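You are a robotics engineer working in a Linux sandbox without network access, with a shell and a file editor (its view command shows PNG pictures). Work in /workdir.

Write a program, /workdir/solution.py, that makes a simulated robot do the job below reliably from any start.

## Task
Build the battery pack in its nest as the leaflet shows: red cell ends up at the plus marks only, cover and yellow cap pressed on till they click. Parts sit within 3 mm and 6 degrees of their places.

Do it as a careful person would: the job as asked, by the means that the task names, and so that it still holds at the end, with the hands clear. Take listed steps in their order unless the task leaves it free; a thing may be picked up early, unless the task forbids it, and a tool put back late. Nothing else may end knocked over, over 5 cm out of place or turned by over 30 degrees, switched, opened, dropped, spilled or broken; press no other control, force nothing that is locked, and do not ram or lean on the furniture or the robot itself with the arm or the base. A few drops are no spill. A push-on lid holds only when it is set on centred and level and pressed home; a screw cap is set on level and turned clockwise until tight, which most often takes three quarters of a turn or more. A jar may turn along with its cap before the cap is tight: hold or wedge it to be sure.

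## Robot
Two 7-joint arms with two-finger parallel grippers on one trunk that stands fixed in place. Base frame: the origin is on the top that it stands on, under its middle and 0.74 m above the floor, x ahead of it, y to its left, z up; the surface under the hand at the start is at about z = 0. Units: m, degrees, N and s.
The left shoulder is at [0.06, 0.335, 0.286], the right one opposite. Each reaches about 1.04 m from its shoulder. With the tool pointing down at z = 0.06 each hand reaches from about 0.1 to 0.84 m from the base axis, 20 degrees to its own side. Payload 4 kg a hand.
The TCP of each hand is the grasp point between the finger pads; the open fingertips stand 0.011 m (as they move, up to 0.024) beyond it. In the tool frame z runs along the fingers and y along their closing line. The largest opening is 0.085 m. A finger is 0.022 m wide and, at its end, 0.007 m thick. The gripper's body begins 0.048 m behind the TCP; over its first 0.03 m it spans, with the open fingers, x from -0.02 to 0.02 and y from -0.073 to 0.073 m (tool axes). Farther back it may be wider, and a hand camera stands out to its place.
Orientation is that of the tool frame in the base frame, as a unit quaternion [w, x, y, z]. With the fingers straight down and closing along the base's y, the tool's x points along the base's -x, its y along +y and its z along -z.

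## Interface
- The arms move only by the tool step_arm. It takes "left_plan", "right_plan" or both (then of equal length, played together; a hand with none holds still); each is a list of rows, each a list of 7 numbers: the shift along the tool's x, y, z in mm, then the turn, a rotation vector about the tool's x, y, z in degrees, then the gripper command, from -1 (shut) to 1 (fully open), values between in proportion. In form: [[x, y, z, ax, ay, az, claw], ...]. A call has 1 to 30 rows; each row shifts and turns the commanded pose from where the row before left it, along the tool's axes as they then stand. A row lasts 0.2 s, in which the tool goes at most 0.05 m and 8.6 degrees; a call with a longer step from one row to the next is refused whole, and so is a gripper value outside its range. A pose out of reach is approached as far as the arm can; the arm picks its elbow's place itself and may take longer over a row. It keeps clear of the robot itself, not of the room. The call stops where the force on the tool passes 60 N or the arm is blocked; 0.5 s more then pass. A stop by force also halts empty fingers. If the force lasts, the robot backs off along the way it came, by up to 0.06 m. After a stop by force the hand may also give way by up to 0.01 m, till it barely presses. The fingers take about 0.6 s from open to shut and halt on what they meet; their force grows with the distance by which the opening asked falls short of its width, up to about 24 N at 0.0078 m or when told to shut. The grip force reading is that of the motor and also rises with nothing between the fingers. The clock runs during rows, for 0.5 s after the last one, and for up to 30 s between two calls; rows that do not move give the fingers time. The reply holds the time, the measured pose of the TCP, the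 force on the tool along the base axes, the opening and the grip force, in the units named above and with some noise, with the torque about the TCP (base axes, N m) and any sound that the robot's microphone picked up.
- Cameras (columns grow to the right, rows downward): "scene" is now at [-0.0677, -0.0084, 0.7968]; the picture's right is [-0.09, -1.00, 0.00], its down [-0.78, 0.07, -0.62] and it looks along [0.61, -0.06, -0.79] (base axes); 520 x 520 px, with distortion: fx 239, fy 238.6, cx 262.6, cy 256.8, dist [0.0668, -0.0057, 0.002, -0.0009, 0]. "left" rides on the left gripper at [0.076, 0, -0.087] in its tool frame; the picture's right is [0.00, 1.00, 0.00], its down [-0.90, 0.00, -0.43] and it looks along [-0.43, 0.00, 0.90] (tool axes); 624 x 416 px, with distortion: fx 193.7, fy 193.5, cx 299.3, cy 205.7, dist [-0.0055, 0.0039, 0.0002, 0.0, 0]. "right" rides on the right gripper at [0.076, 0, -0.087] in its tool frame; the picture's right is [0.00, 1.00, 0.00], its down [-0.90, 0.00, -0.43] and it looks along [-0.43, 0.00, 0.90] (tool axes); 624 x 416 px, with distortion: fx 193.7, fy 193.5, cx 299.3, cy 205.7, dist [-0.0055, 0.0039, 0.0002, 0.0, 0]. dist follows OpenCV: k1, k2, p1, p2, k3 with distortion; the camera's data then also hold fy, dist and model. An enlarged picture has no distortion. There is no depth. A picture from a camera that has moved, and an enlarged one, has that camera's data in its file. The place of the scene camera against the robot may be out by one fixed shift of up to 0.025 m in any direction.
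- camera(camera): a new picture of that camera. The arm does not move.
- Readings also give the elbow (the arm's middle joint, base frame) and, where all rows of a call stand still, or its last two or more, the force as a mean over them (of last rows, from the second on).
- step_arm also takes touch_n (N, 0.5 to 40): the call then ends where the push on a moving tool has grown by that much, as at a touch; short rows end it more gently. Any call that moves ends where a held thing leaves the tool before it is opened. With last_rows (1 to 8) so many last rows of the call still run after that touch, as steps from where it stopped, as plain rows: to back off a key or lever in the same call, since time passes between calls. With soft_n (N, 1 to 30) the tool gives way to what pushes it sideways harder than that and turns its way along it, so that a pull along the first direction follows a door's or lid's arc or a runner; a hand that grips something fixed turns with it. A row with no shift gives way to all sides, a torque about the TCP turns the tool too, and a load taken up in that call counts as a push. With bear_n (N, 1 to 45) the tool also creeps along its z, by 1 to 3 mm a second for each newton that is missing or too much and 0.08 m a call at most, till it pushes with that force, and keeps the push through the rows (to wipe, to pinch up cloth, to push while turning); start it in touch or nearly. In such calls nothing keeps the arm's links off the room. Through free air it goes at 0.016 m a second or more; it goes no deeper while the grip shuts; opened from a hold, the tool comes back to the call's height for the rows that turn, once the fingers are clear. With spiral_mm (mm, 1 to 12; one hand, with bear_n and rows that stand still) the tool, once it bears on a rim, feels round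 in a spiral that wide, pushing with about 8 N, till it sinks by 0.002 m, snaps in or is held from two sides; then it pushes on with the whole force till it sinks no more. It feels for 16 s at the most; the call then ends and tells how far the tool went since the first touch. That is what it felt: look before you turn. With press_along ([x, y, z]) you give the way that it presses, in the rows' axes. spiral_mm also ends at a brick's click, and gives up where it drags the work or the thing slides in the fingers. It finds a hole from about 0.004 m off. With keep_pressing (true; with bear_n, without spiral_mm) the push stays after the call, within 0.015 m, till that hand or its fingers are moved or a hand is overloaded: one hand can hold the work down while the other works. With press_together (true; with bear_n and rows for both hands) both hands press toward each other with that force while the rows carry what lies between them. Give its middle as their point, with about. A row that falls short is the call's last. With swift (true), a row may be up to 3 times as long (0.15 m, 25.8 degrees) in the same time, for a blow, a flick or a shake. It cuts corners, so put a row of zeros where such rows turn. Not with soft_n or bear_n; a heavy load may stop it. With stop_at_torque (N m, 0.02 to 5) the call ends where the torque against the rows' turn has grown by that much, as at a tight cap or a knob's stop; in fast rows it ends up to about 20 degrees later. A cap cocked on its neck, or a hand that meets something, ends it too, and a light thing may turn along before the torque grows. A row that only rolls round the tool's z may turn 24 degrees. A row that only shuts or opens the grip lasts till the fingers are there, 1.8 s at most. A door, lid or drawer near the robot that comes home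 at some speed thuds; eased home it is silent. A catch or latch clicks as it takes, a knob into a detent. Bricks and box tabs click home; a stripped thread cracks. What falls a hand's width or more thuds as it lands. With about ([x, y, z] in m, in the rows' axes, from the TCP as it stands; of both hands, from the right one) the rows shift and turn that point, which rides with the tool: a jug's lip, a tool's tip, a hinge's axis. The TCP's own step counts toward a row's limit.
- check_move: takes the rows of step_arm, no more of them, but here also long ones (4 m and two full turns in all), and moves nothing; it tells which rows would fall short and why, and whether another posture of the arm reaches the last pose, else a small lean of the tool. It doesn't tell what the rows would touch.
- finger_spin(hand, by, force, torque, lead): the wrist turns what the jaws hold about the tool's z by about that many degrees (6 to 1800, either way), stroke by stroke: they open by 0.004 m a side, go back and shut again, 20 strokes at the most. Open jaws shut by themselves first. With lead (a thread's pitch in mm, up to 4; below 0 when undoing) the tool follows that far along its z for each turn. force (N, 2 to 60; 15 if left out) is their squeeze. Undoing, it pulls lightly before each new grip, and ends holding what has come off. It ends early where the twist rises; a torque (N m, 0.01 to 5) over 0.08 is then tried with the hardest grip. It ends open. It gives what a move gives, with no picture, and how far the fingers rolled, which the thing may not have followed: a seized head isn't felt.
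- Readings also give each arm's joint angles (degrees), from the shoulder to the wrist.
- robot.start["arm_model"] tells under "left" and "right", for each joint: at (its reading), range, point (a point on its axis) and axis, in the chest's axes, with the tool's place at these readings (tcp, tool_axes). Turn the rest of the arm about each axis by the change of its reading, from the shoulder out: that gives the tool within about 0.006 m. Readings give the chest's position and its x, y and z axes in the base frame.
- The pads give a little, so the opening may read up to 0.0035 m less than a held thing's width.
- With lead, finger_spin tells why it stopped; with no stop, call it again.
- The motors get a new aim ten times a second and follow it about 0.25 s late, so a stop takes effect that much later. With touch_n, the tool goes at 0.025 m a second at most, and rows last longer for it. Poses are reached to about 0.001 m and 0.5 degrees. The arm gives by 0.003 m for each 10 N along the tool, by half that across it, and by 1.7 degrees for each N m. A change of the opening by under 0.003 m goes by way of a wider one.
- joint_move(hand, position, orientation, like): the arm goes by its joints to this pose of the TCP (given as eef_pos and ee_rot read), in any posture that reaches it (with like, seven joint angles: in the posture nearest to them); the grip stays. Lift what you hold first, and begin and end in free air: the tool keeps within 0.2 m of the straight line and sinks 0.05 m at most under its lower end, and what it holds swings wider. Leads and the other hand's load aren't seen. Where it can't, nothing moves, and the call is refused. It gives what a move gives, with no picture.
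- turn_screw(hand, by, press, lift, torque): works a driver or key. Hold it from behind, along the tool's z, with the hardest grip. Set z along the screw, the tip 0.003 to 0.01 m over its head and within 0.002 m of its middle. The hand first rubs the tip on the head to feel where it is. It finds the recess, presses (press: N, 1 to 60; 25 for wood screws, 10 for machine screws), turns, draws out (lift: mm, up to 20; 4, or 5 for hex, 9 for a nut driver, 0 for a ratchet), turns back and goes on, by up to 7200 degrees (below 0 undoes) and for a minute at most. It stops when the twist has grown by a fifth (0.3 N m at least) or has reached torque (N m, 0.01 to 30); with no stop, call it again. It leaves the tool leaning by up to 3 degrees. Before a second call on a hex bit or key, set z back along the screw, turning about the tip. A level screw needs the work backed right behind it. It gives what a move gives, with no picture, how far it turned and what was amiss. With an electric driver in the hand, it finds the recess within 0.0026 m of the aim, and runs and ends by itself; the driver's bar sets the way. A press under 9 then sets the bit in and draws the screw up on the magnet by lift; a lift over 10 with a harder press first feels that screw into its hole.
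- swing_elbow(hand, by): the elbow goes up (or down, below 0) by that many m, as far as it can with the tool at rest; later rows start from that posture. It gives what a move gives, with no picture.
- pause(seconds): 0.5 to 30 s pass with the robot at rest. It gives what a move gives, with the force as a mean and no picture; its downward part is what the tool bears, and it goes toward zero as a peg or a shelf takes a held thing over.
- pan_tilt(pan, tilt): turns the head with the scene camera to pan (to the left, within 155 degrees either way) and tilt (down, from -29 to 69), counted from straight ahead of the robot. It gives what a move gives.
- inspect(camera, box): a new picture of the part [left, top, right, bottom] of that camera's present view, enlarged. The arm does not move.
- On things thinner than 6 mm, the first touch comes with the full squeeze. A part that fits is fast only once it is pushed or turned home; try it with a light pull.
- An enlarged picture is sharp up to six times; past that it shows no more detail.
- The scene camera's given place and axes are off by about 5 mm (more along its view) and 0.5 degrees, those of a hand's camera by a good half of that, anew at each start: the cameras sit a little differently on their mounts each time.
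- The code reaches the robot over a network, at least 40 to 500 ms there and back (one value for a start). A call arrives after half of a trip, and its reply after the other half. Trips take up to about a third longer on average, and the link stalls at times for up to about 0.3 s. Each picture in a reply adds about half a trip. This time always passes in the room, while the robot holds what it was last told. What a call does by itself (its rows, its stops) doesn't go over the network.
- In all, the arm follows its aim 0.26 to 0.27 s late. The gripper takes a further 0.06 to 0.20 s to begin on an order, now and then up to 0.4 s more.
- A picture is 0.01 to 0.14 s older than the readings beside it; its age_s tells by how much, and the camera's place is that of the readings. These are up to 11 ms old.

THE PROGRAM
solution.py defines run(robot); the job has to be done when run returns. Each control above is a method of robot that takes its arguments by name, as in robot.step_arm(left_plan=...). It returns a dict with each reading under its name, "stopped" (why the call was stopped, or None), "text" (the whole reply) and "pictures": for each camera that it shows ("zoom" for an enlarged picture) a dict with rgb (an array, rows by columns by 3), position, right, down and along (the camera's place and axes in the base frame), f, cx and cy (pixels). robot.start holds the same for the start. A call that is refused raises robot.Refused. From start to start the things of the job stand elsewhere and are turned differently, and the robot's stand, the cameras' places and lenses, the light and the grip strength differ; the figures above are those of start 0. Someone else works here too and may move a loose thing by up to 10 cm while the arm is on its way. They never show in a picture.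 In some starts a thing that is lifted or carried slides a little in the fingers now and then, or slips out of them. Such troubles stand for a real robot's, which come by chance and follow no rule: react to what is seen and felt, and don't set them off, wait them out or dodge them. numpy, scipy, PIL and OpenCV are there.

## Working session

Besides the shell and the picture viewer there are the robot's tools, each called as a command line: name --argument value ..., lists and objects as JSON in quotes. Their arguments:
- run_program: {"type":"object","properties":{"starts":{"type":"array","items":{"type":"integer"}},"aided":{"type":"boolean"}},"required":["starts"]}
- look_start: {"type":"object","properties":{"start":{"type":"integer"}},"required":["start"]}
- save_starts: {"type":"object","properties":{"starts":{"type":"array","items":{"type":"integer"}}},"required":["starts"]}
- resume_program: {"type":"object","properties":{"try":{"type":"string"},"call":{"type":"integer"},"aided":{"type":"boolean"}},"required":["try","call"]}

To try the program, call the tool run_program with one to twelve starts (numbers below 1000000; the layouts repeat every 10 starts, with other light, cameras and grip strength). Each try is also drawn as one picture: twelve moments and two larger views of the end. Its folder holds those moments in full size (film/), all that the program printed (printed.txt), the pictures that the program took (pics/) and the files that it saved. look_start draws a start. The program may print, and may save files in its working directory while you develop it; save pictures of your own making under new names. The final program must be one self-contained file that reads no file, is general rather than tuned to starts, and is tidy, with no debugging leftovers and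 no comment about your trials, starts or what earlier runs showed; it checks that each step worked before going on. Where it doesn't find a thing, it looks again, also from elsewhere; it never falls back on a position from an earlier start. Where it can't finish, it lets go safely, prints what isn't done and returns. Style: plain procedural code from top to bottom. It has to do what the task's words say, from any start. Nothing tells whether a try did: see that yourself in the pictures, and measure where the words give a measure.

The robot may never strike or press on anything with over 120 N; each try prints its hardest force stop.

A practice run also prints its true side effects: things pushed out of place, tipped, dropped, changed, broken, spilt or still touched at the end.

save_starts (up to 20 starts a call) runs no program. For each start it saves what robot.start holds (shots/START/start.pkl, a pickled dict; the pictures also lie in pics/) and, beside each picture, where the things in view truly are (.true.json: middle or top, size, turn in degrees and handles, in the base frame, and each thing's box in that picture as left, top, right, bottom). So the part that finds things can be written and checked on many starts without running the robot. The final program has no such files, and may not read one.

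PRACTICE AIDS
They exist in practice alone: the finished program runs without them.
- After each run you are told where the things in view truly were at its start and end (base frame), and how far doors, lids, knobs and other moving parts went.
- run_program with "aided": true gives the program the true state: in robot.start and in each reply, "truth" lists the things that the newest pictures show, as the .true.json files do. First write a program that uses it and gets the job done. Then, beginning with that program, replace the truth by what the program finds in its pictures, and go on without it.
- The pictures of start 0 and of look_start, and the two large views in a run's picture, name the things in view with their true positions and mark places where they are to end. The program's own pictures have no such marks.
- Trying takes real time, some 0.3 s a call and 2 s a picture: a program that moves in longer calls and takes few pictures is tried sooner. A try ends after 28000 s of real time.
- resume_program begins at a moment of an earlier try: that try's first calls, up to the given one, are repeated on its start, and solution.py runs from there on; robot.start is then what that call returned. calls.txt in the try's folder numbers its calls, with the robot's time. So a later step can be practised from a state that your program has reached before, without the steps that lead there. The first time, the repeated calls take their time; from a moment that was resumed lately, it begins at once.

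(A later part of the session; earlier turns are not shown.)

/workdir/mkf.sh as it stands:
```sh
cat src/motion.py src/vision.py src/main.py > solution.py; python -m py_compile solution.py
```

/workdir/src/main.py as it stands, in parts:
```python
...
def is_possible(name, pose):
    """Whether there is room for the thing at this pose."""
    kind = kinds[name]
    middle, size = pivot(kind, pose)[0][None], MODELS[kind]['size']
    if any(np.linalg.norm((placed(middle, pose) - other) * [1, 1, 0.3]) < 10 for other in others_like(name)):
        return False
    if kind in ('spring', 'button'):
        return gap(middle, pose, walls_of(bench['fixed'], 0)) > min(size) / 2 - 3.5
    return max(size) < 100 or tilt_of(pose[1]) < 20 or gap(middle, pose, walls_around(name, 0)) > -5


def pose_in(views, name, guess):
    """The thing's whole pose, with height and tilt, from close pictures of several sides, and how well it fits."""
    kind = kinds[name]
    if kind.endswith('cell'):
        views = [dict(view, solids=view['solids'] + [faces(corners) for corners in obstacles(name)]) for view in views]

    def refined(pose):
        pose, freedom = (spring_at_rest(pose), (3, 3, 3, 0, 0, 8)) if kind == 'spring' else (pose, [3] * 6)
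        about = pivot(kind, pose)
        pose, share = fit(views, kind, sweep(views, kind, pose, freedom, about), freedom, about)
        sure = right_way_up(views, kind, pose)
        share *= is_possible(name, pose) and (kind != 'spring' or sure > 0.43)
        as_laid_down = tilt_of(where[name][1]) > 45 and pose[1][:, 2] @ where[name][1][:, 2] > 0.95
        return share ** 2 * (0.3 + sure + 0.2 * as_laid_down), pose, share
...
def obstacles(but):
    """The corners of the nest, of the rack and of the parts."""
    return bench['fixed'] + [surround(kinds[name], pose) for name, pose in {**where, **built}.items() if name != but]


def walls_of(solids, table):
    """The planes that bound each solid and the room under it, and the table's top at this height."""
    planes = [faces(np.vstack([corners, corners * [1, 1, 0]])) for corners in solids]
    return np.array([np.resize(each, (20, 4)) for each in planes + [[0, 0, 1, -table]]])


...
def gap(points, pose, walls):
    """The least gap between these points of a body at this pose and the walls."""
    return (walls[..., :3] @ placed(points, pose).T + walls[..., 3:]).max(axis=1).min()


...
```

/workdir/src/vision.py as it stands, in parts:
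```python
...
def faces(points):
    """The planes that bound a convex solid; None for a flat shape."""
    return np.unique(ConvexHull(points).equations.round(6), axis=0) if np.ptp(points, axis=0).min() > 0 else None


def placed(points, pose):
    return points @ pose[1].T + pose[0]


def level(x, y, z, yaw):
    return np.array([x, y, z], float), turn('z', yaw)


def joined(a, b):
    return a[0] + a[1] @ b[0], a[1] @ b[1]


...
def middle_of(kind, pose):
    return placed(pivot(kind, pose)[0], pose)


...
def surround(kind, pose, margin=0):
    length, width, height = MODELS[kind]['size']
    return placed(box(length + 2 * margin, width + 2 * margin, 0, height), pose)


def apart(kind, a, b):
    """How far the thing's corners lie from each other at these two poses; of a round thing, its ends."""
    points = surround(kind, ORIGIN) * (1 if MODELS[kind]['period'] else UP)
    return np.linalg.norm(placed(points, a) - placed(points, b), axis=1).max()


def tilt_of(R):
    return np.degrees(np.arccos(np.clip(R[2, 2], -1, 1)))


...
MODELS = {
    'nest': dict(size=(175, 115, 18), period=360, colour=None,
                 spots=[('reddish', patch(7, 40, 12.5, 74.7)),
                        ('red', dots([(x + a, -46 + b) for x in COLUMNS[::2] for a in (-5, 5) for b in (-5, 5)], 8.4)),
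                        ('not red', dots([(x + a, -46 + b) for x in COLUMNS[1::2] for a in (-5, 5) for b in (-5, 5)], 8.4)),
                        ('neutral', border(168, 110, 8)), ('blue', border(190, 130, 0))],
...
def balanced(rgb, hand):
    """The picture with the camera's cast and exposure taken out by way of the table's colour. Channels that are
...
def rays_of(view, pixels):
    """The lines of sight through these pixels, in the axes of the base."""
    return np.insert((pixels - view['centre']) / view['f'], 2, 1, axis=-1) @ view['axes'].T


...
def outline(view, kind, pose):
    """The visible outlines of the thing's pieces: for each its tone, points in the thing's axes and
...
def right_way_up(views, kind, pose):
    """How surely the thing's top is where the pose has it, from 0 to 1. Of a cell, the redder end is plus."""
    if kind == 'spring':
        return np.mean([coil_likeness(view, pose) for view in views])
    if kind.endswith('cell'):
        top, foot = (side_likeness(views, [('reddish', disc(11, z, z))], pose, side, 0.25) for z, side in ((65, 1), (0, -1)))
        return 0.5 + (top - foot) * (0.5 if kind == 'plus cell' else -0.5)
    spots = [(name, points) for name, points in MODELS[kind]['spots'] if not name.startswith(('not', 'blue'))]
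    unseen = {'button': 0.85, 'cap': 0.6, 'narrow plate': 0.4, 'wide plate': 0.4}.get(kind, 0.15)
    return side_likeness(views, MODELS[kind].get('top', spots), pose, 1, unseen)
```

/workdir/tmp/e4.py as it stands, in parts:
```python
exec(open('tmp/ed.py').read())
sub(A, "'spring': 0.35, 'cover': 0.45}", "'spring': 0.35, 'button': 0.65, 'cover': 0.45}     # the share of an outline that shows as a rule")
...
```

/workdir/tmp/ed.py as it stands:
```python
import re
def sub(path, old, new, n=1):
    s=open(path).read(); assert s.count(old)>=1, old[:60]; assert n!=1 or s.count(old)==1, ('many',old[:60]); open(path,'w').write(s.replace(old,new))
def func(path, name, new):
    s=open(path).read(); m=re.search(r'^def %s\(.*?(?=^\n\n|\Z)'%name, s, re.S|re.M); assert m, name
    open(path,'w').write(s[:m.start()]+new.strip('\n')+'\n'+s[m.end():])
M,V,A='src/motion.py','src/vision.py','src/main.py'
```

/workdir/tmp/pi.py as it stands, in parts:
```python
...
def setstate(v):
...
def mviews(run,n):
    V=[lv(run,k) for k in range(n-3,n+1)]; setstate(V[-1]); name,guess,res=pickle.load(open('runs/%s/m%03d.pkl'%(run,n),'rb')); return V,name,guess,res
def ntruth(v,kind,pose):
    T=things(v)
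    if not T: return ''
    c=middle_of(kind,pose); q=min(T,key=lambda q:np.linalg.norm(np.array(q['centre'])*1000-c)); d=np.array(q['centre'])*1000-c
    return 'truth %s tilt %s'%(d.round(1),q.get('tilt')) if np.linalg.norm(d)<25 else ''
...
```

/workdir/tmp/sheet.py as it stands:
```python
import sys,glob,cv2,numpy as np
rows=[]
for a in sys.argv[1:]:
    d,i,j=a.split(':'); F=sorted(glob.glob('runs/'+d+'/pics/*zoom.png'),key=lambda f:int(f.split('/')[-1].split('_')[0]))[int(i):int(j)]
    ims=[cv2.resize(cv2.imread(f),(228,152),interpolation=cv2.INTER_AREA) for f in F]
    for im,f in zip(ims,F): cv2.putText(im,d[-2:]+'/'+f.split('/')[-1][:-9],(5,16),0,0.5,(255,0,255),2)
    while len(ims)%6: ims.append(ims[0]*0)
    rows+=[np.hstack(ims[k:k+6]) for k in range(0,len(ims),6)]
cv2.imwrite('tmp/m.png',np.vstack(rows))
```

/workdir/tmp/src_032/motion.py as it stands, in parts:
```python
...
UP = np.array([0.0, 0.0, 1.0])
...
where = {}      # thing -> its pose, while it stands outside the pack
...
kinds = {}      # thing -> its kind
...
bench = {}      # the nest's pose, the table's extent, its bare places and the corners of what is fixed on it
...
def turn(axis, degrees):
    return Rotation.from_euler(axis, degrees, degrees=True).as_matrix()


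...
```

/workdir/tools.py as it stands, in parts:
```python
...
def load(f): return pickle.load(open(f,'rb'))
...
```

run_program --starts '[87,92]' --aided true

```text
start 87: the program ran to its end; ended at 755 s after 388 calls; force stops 0; side effects: none; picture: runs/034_start87/film.png
truly, at the start (base frame, m): pack shell middle [0.348, -0.064, 0.012], turned 114.0 degrees; pack cell middle [0.462, -0.116, 0.039], turned 90.0 degrees; pack cell middle [0.462, -0.2, 0.039], turned 90.0 degrees; pack cell middle [0.462, -0.158, 0.039], turned 90.0 degrees; pack cell middle [0.462, -0.242, 0.039], turned 90.0 degrees; pack cell middle [0.462, -0.284, 0.039], turned 90.0 degrees; pack cell middle [0.508, -0.158, 0.039], turned 90.0 degrees; pack cell middle [0.508, -0.116, 0.039], turned 90.0 degrees; pack cell middle [0.508, -0.2, 0.039], turned 90.0 degrees; pack cell middle [0.508, -0.242, 0.039], turned 90.0 degrees; pack cell middle [0.508, -0.284, 0.039], turned 90.0 degrees; cell frame middle [0.289, -0.313, 0.008], turned 79.0 degrees; narrow bus plate middle [0.461, 0.246, 0.012], turned 87.0 degrees; wide bus plate middle [0.463, 0.298, 0.012], turned 87.0 degrees; wide bus plate middle [0.466, 0.359, 0.012], turned 87.0 degrees; protection board middle [0.328, 0.158, 0.011], turned 97.0 degrees
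truly, at the end (base frame, m): pack shell middle [0.425, 0.05, 0.02], turned 90.0 degrees; pack cell middle [0.413, 0.006, 0.043], turned 45.0 degrees; pack cell middle [0.412, 0.049, 0.043], turned 83.0 degrees; pack cell middle [0.438, 0.029, 0.043], turned 45.0 degrees; pack cell middle [0.438, 0.071, 0.043], turned 90.0 degrees; pack cell middle [0.413, 0.093, 0.043], turned 90.0 degrees; pack cell middle [0.438, 0.007, 0.043], turned 89.0 degrees; pack cell middle [0.413, 0.028, 0.043], turned 45.0 degrees; pack cell middle [0.413, 0.071, 0.043], turned 90.0 degrees; pack cell middle [0.438, 0.05, 0.043], turned 90.0 degrees; pack cell middle [0.438, 0.093, 0.043], turned 90.0 degrees; cell frame middle [0.425, 0.05, 0.074], turned 90.0 degrees; narrow bus plate middle [0.425, 0.006, 0.085], turned 90.0 degrees; wide bus plate middle [0.425, 0.038, 0.085], turned 90.0 degrees; wide bus plate middle [0.425, 0.082, 0.085], turned 90.0 degrees; protection board middle [0.425, 0.049, 0.092], turned 91.0 degrees

start 92: the program ran to its end; ended at 828 s after 437 calls; force stops 0; side effects: none; picture: runs/034_start92/film.png
truly, at the start (base frame, m): pack shell middle [0.382, -0.235, 0.012], turned 107.0 degrees; pack cell middle [0.462, -0.216, 0.039], turned 90.0 degrees; pack cell middle [0.462, -0.3, 0.039], turned 90.0 degrees; pack cell middle [0.462, -0.258, 0.039], turned 90.0 degrees; pack cell middle [0.462, -0.342, 0.039], turned 90.0 degrees; pack cell middle [0.462, -0.384, 0.039], turned 90.0 degrees; pack cell middle [0.508, -0.258, 0.039], turned 90.0 degrees; pack cell middle [0.508, -0.216, 0.039], turned 90.0 degrees; pack cell middle [0.508, -0.3, 0.039], turned 90.0 degrees; pack cell middle [0.508, -0.342, 0.039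], turned 90.0 degrees; pack cell middle [0.508, -0.384, 0.039], turned 90.0 degrees; cell frame middle [0.336, -0.385, 0.008], turned 101.0 degrees; narrow bus plate middle [0.472, 0.159, 0.012], turned 72.0 degrees; wide bus plate middle [0.489, 0.208, 0.012], turned 72.0 degrees; wide bus plate middle [0.508, 0.266, 0.012], turned 72.0 degrees; protection board middle [0.362, 0.177, 0.011], turned 90.0 degrees
truly, at the end (base frame, m): pack shell middle [0.425, -0.05, 0.02], turned 90.0 degrees; pack cell middle [0.413, -0.092, 0.043], turned 89.0 degrees; pack cell middle [0.413, -0.05, 0.043], turned 91.0 degrees; pack cell middle [0.438, -0.071, 0.043], turned 90.0 degrees; pack cell middle [0.438, -0.028, 0.043], turned 91.0 degrees; pack cell middle [0.413, -0.007, 0.043], turned 91.0 degrees; pack cell middle [0.438, -0.092, 0.043], turned 90.0 degrees; pack cell middle [0.413, -0.071, 0.043], turned 91.0 degrees; pack cell middle [0.413, -0.028, 0.043], turned 91.0 degrees; pack cell middle [0.438, -0.049, 0.043], turned 90.0 degrees; pack cell middle [0.438, -0.006, 0.043], turned 90.0 degrees; cell frame middle [0.426, -0.05, 0.074], turned 90.0 degrees; narrow bus plate middle [0.425, -0.093, 0.085], turned 90.0 degrees; wide bus plate middle [0.426, -0.061, 0.085], turned 90.0 degrees; wide bus plate middle [0.426, -0.018, 0.085], turned 90.0 degrees; protection board middle [0.426, -0.05, 0.092], turned 90.0 degrees
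cover: stopped in row 17 (left hand): the held thing left the tool; the commanded pose is now the measured one
cap: stopped in row 13 (right hand): the held thing left the tool; the commanded pose is now the measured one
```

```bash
cd /workdir && sh mkf.sh && cmp solution.py tmp/solution_032.py && cmp solution.py runs/033_start87/solution.py && echo same; cat runs/033_start87/pics/153_zoom.json | tr -d ' \n' | cut -c1-500; echo; cat off.py | head -30; grep calib runs/034_start87/log.txt
```

```text
same
{"position":[0.2677,0.1224,0.273],"right":[-0.2762,0.9611,-0.0002],"down":[0.8678,0.2495,0.4297],"along":[0.413,0.1184,-0.903],"f":1143.1,"cx":316.8,"cy":388.5,"age_s":0.086}

import sys,time
from tools import montage,load,glob,C0,Image
exec(open('src/motion.py').read()+open('src/vision.py').read())
np.set_printoptions(precision=2,suppress=True,linewidth=200)
CAM=np.load('tmp/cam.npy')
def mkview(f,hand=None,cal=True):
    p=load(f); hand=hand or p['hand']; t,R=p['tcp']
    if abs(t).max()<5: t=t*1000
    C=np.stack([p['right'],p['down'],p['along']],1); m=(CAM[:6] if hand=='left' else CAM[6:])*cal
    eye=t+C@C0.T@(np.array([76.4,0,-86.6])+m[:3]); C=C@Rotation.from_rotvec(m[3:],degrees=True).as_matrix()
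    w=p.get('w',85)
    return mark_fingers(dict(rgb=p['rgb'],image=balanced(p['rgb'],hand),colours={},eye=eye,axes=C,f=p['f'],centre=np.array([p['cx'],p['cy']]),tool=(t,R)),w)
def draw(view,kind,pose,im=None,edges=True):
    im=np.ascontiguousarray(view['rgb'].copy()) if im is None else im
    if pose is None: return im
    if edges:
        e=edges_near(view,kind,pose,1.0); m=misfit(view,pose,e)
        for q,c,d in zip(project(view,placed(e[:,:3],pose)),e[:,7],m):
            cv2.circle(im,tuple((q*16).astype(int)),20,(0,255,255) if c and abs(d)<0.5 else (255,0,255),-1,cv2.LINE_AA,4)
    else:
        for n,P in MODELS[kind]['edges']: cv2.polylines(im,[(cv2.convexHull(project(view,placed(P,pose)).astype(np.float32))*16).astype(np.int32)],True,(255,0,255),1,cv2.LINE_AA,4)
    return im
def ps(pose): return 'none' if pose is None else '%s %s'%(pose[0].round(1),Rotation.from_matrix(pose[1]).as_euler('xyz',degrees=True).round(1))
exec(open('src/main.py').read())
def lv(run,n):
    d=load(glob.glob('runs/%03d_*'%run)[0]+'/v%03d.pkl'%n if isinstance(run,int) else glob.glob('runs/'+run+'*')[0]+'/v%03d.pkl'%n)
    d['rgb']=cv2.imdecode(d['jpg'],1)[...,::-1].copy(); gains[d['hand']]=d['gain']; d['image']=balanced(d['rgb'],d['hand']); d['colours']={}
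    lens.update(d['lens']); bench.clear(); bench.update(d.get('bench',{})); return mark_fingers(d,d['w'])
def vm(run,ns,cols=3,scale=0.8):
    ims=[]
calib [424.9  50.3   0. ][ 0.   0.  90.1] {'left': array([ 1.4,  0.6,  2.2,  0.1, -0.1, -0.1]), 'right': array([ 0.2,  1.1, -0.4,  0.4, -0. , -0.1])}
```

```bash
cd /workdir && python tmp/sheet.py 033_start92:-30:9999 && python - <<'EOF'
import cv2
im=cv2.imread('/workdir/tmp/m.png'); im=cv2.resize(im,None,fx=.85,fy=.85,interpolation=cv2.INTER_AREA); cv2.imwrite('/workdir/tmp/m.png',im); print(im.shape)
EOF
```

```text
(646, 1163, 3)
```

View /workdir/tmp/m.png

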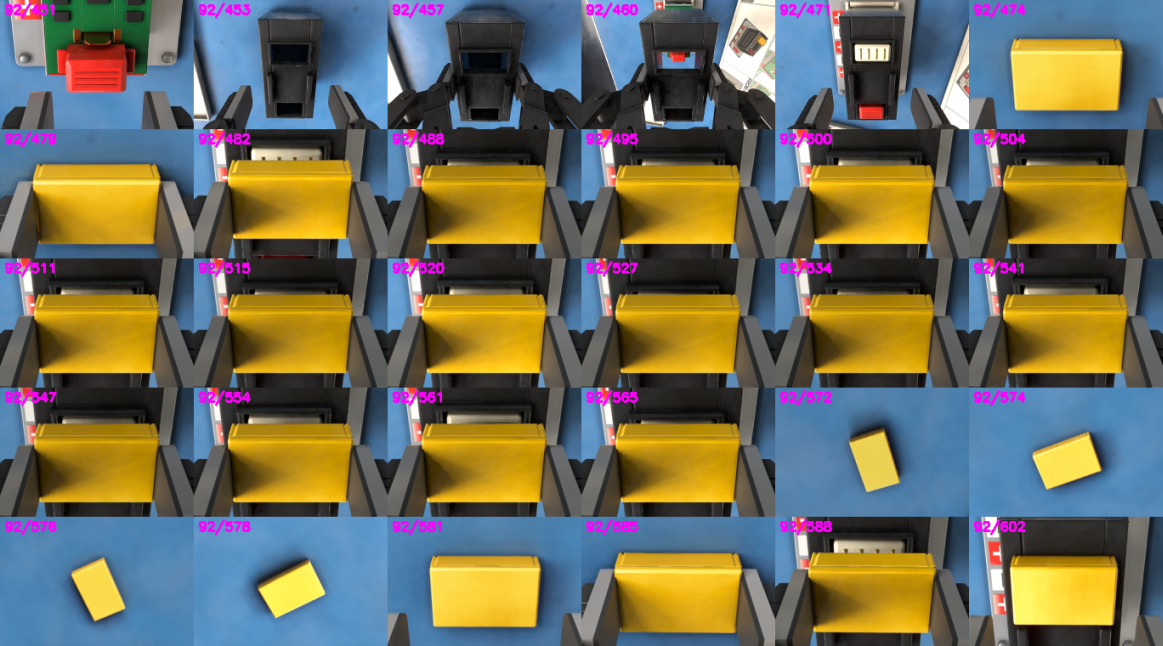

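```bash
cd /workdir && cat > tmp/r87.py <<'EOF'
exec(open('tmp/pi.py').read())
import json,warnings; warnings.simplefilter('ignore')
for n in range(25,45):
    v=lv('034_start87',n)
    if len(v['state'][1])==5: break
setstate(v); ST=v
MT=np.array([1.4,0.6,2.2,.1,-.1,-.1])
def pv(n):
    f='runs/033_start87/pics/%03d_zoom'%n; j=json.load(open(f+'.json')); rgb=cv2.imread(f+'.png')[...,::-1].copy()
    C=np.array([j[k] for k in ('right','down','along')]).T
    return dict(rgb=rgb,image=balanced(rgb,'left'),colours={},eye=np.array(j['position'])*1000+C@MT[:3],axes=C@Rotation.from_rotvec(MT[3:],degrees=True).as_matrix(),f=j['f'],centre=np.array([j['cx'],j['cy']]),covered=np.zeros(rgb.shape[:2],bool),solids=[faces(s) for s in bench['fixed']])
def aimed(V,z=10):
    P=[]
    for v in V:
        r=rays_of(v,np.array(v['rgb'].shape[1::-1])/2); P.append(v['eye']+r*(z-v['eye'][2])/r[2])
    return np.mean(P,axis=0)
SETS=[(142,145,147,149),(153,155,157,159),(170,173,175,177),(199,201,203,205),(218,221,223,225),(239,241,244,246),(260,262,265,267),(289,291,293,295),(306,308,310,312)]
if __name__=='__main__':
    print(list(built),ps(where['board']))
    for S in SETS:
        V=[pv(n) for n in S]; c=aimed(V); g=(c-turn('y',90)@UP*32,turn('y',90))
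        if S[0]==142: g=joined(bench['nest'],level(43,12.5,40,0))
        p,s=pose_in(V,'cell 5',g); b=pose_in(V,'board',where['board'])
        V2=[dict(v,solids=v['solids']+[faces(c) for c in obstacles('cell 5')]) for v in V]
        seen=sum(len(m) for v in V2 for _,m,_ in outline(v,'plus cell',p)); full=sum(len(m) for v in V for _,m,_ in outline(dict(v,solids=[]),'plus cell',p))
        print(S[0],'cell',middle_of('plus cell',p).round(),'tilt %.0f share %.2f seen %d/%d'%(tilt_of(p[1]),s,seen,full),'| board',ps(b[0]),'%.2f'%b[1],flush=True)
EOF
timeout 500 python tmp/r87.py | sed 's/  */ /g'
```

```text
['shell', 'cell 1', 'cell 7', 'cell 3', 'cell 9'] [327.7 158.1 0. ] [ 0. 0. 96.5]
142 cell [346. 151. 11.] tilt 90 share 0.98 seen 52/125 | board [329.6 159.7 9.4] [-175.7 1.4 -83.6] 0.79
153 cell [310. 175. 8.] tilt 96 share 1.00 seen 10/367 | board [327.3 159.8 3.4] [ 0. 0. 96.8] 0.44
170 cell [336. 180. 5.] tilt 83 share 1.00 seen 10/497 | board [327.6 160. 2.6] [ 0. 0. 96.7] 0.41
199 cell [329. 220. 31.] tilt 166 share 0.60 seen 34/113 | board [327. 174.9 2.9] [ 0. 0. 97.9] 0.39
218 cell [337. 227. 33.] tilt 17 share 0.43 seen 42/107 | board [327.1 174.5 2.6] [ 0. 0. 97.8] 0.47
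239 cell [326. 221. 30.] tilt 158 share 0.36 seen 72/141 | board [326.8 176.1 2.5] [ 0. 0. 96.9] 0.53
260 cell [325. 226. 29.] tilt 155 share 0.29 seen 107/149 | board [326.4 181.1 2.6] [ 0. 0. 96.6] 0.44
289 cell [312. 222. 4.] tilt 89 share 0.26 seen 346/385 | board [326.3 181. 2.5] [ 0. 0. 96.1] 0.47
306 cell [ 425. -113. 9.] tilt 90 share 0.44 seen 399/443 | board [328.2 156.2 -2.7] [ 2.3 2.6 99. ] 0.00
```

```bash
cd /workdir && cat > tmp/e5.py <<'EOF'
exec(open('tmp/ed.py').read())
sub(A, """        views = [dict(view, solids=view['solids'] + [faces(corners) for corners in obstacles(name)]) for view in views]
""", """        others = [faces(placed(points, pose)) for other, pose in {**where, **built}.items() if other != name
                  for _, points in MODELS[kinds[other]]['edges'] if faces(points) is not None]
        views = [dict(view, solids=view['solids'] + others) for view in views]
""")
EOF
python tmp/e5.py && cat > tmp/reg4.py <<'EOF'
exec(open('tmp/pi.py').read())
import warnings; warnings.simplefilter('ignore')
F=sorted(glob.glob('runs/02[6-9]*/m*.pkl')+glob.glob('runs/03[014]*/m*.pkl')); sel=[]; last=None
for f in F:
    name,g,r=pickle.load(open(f,'rb')); run=f.split('/')[1]; key=(run,name,tuple((r[0][0]/8).round()))
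    if 'cell' in name and key!=last: sel.append(f)
    last=key
out=[]
for f in sel[int(sys.argv[1])::2]:
    run,n=f.split('/')[1],int(f[-7:-4]); V,name,g,r=mviews(run,n); k=kinds[name]; t=time.time(); p,s=pose_in(V,name,g)
    others=[faces(placed(P,q)) for o,q in {**where,**built}.items() if o!=name for _,P in MODELS[kinds[o]]['edges'] if faces(P) is not None]
    seen=sum(len(m) for v in V for _,m,_ in outline(dict(v,solids=v['solids']+others),k,p)); full=sum(len(m) for v in V for _,m,_ in outline(dict(v,solids=[]),k,p))
    print(run,n,'was %.2f now %.2f d %.1f tilt %.0f seen %.2f'%(r[1],s,apart(k,p,r[0]),tilt_of(p[1]),seen/max(full,1)),ntruth(V[-1],k,p),'%.0fs'%(time.time()-t),flush=True)
print('done',len(sel))
EOF
(timeout 540 python tmp/reg4.py 0 > tmp/o0 & timeout 540 python tmp/reg4.py 1 > tmp/o1; wait); cat tmp/o0 tmp/o1 | sort | sed 's/-0\. /0 /g; s/  */ /g' > tmp/o; wc -l tmp/o; grep done tmp/o; awk '$8>2.5 || ($4-$6)^2>0.012 || $12<0.55' tmp/o | head -40
```

```text
78 tmp/o
done 76
done 76
030_start0 34 was 0.85 now 0.87 d 10.8 tilt 105 seen 1.00 truth [ 1.4 -2.2 -6.7] tilt 90 4s
030_start4 100 was 0.59 now 0.00 d 110.5 tilt 180 seen 0.40 truth [ 0.1 -0.1 -0.1] tilt 180 3s
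030_start4 104 was 0.09 now 0.10 d 67.1 tilt 20 seen 0.75 truth [ 9.3 1.4 -14.2] tilt 180 3s
030_start4 108 was 0.37 now 0.55 d 66.5 tilt 91 seen 0.59 4s
030_start4 112 was 0.39 now 0.59 d 101.1 tilt 90 seen 0.45 4s
030_start4 124 was 0.00 now 0.00 d 1.7 tilt 180 seen 0.33 truth [ 0. -0.2 0.1] tilt 180 3s
030_start4 128 was 0.00 now 0.00 d 1.0 tilt 180 seen 0.34 truth [-0.2 0 -0.1] tilt 180 3s
030_start4 132 was 0.00 now 0.73 d 114.1 tilt 160 seen 0.25 truth [ 5.7 -6.7 -13.4] tilt 180 3s
030_start4 142 was 0.00 now 0.00 d 0.3 tilt 180 seen 0.35 truth [-0.1 -0.4 -0.1] tilt 180 3s
030_start4 146 was 0.35 now 0.48 d 7.0 tilt 91 seen 0.67 4s
030_start4 150 was 0.22 now 0.67 d 126.7 tilt 90 seen 0.56 4s
030_start4 25 was 0.20 now 0.21 d 5.6 tilt 7 seen 0.76 truth [-11.3 0.4 -12.9] tilt 0 4s
030_start4 41 was 0.00 now 0.00 d 4.4 tilt 1 seen 0.67 truth [ 0.4 -0.1 0.1] tilt 180 3s
030_start4 45 was 0.00 now 0.00 d 5.4 tilt 0 seen 0.67 truth [ 0. -0.3 0.1] tilt 180 4s
030_start4 55 was 0.00 now 0.00 d 0.5 tilt 180 seen 0.40 truth [-0.1 -0.2 -0.1] tilt 180 3s
030_start4 59 was 0.42 now 0.72 d 103.9 tilt 90 seen 0.63 4s
030_start4 63 was 1.00 now 0.61 d 2.7 tilt 89 seen 0.64 4s
030_start4 70 was 0.39 now 0.54 d 92.2 tilt 90 seen 0.59 truth [15.2 0.9 10.3] tilt 0 4s
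030_start4 82 was 0.00 now 0.00 d 2.8 tilt 0 seen 0.67 truth [-0.1 -0.4 0 ] tilt 180 4s
030_start4 86 was 0.00 now 0.00 d 5.1 tilt 2 seen 0.32 truth [-0.4 -0.3 1.3] tilt 180 3s
030_start4 96 was 0.00 now 0.00 d 3.4 tilt 179 seen 0.53 truth [0 -0.2 -6.9] tilt 180 3s
030_start7 36 was 0.68 now 0.79 d 3.6 tilt 65 seen 0.58 truth [ 1.8 -22. 9.3] tilt 64 4s
030_start9 130 was 0.27 now 0.26 d 12.1 tilt 163 seen 1.00 4s
030_start9 49 was 0.17 now 0.15 d 5.8 tilt 11 seen 0.98 3s
031_start4 28 was 0.47 now 0.47 d 0.0 tilt 23 seen 0.44 truth [ 1.3 -12.4 1.9] tilt 90 3s
done 76
done 76
```

```bash
cd /workdir && timeout 400 python tmp/r87.py | sed 's/  */ /g; s/seen.*//'
```

```text
['shell', 'cell 1', 'cell 7', 'cell 3', 'cell 9'] [327.7 158.1 0. ] [ 0. 0. 96.5]
142 cell [347. 142. 11.] tilt 90 share 0.57 
153 cell [340. 177. 5.] tilt 90 share 0.37 
170 cell [340. 178. 4.] tilt 90 share 0.41 
199 cell [329. 221. 32.] tilt 166 share 0.26 
218 cell [336. 228. 32.] tilt 18 share 0.25 
239 cell [326. 221. 30.] tilt 157 share 0.27 
260 cell [329. 228. 32.] tilt 165 share 0.26 
289 cell [312. 222. 4.] tilt 89 share 0.31 
306 cell [ 425. -113. 9.] tilt 90 share 0.44 
```

```bash
cd /workdir && cat > tmp/e6.py <<'EOF'
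exec(open('tmp/ed.py').read())
sub(A, """    if kind in ('spring', 'button'):
        return gap(middle""", """    if kind.endswith('cell'):
        cells = [surround(kind, at) for other, at in {**where, **built}.items() if other != name and kinds[other].endswith('cell')]
        return gap(np.outer(range(9, 57, 8), UP), pose, walls_of(cells, 0)) > 1
    if kind in ('spring', 'button'):
        return gap(middle""")
EOF
python tmp/e6.py; cp tmp/o tmp/o_prev; (timeout 540 python tmp/reg4.py 0 > tmp/o0 & timeout 540 python tmp/reg4.py 1 > tmp/o1; wait); cat tmp/o0 tmp/o1 | sort | sed 's/-0\. /0 /g; s/  */ /g' > tmp/o; wc -l tmp/o; diff <(cut -d' ' -f1-12 tmp/o_prev) <(cut -d' ' -f1-12 tmp/o) | grep '^[<>]' | cut -c1-80 | sort -k2,3 -s
```

```text
78 tmp/o
< 030_start4 104 was 0.09 now 0.10 d 67.1 tilt 20 seen 0.75
> 030_start4 104 was 0.09 now 0.00 d 67.1 tilt 20 seen 0.75
< 030_start4 108 was 0.37 now 0.55 d 66.5 tilt 91 seen 0.59
> 030_start4 108 was 0.37 now 0.26 d 108.0 tilt 89 seen 0.67
< 030_start4 112 was 0.39 now 0.59 d 101.1 tilt 90 seen 0.45
> 030_start4 112 was 0.39 now 0.24 d 72.4 tilt 157 seen 0.85
< 030_start4 132 was 0.00 now 0.73 d 114.1 tilt 160 seen 0.25
> 030_start4 132 was 0.00 now 0.00 d 6.6 tilt 1 seen 0.46
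< 030_start4 146 was 0.35 now 0.48 d 7.0 tilt 91 seen 0.67
> 030_start4 146 was 0.35 now 0.35 d 106.5 tilt 93 seen 0.60
< 030_start4 150 was 0.22 now 0.67 d 126.7 tilt 90 seen 0.56
> 030_start4 150 was 0.22 now 0.21 d 64.6 tilt 96 seen 1.00
< 030_start4 25 was 0.20 now 0.21 d 5.6 tilt 7 seen 0.76
> 030_start4 25 was 0.20 now 0.11 d 70.7 tilt 176 seen 0.76
< 030_start4 59 was 0.42 now 0.72 d 103.9 tilt 90 seen 0.63
> 030_start4 59 was 0.42 now 0.30 d 1.3 tilt 84 seen 0.84
< 030_start4 63 was 1.00 now 0.61 d 2.7 tilt 89 seen 0.64
> 030_start4 63 was 1.00 now 0.33 d 3.7 tilt 90 seen 0.73
< 030_start4 70 was 0.39 now 0.54 d 92.2 tilt 90 seen 0.59
> 030_start4 70 was 0.39 now 0.34 d 100.9 tilt 92 seen 0.59
```

```bash
cd /workdir && cat mkf.sh && sh mkf.sh && diff solution.py tmp/solution_032.py; wc solution.py; python -c "import ast;ast.parse(open('solution.py').read())"; python -m pyflakes solution.py 2>&1 | head
```

```text
cat src/motion.py src/vision.py src/main.py > solution.py; python -m py_compile solution.py
929,931d928
<     if kind.endswith('cell'):
<         cells = [surround(kind, at) for other, at in {**where, **built}.items() if other != name and kinds[other].endswith('cell')]
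<         return gap(np.outer(range(9, 57, 8), UP), pose, walls_of(cells, 0)) > 1
941,943c938
<         others = [faces(placed(points, pose)) for other, pose in {**where, **built}.items() if other != name
<                   for _, points in MODELS[kinds[other]]['edges'] if faces(points) is not None]
<         views = [dict(view, solids=view['solids'] + others) for view in views]
---
>         views = [dict(view, solids=view['solids'] + [faces(corners) for corners in obstacles(name)]) for view in views]
 1683 11577 87045 solution.py
python3.13: No module named pyflakes
```

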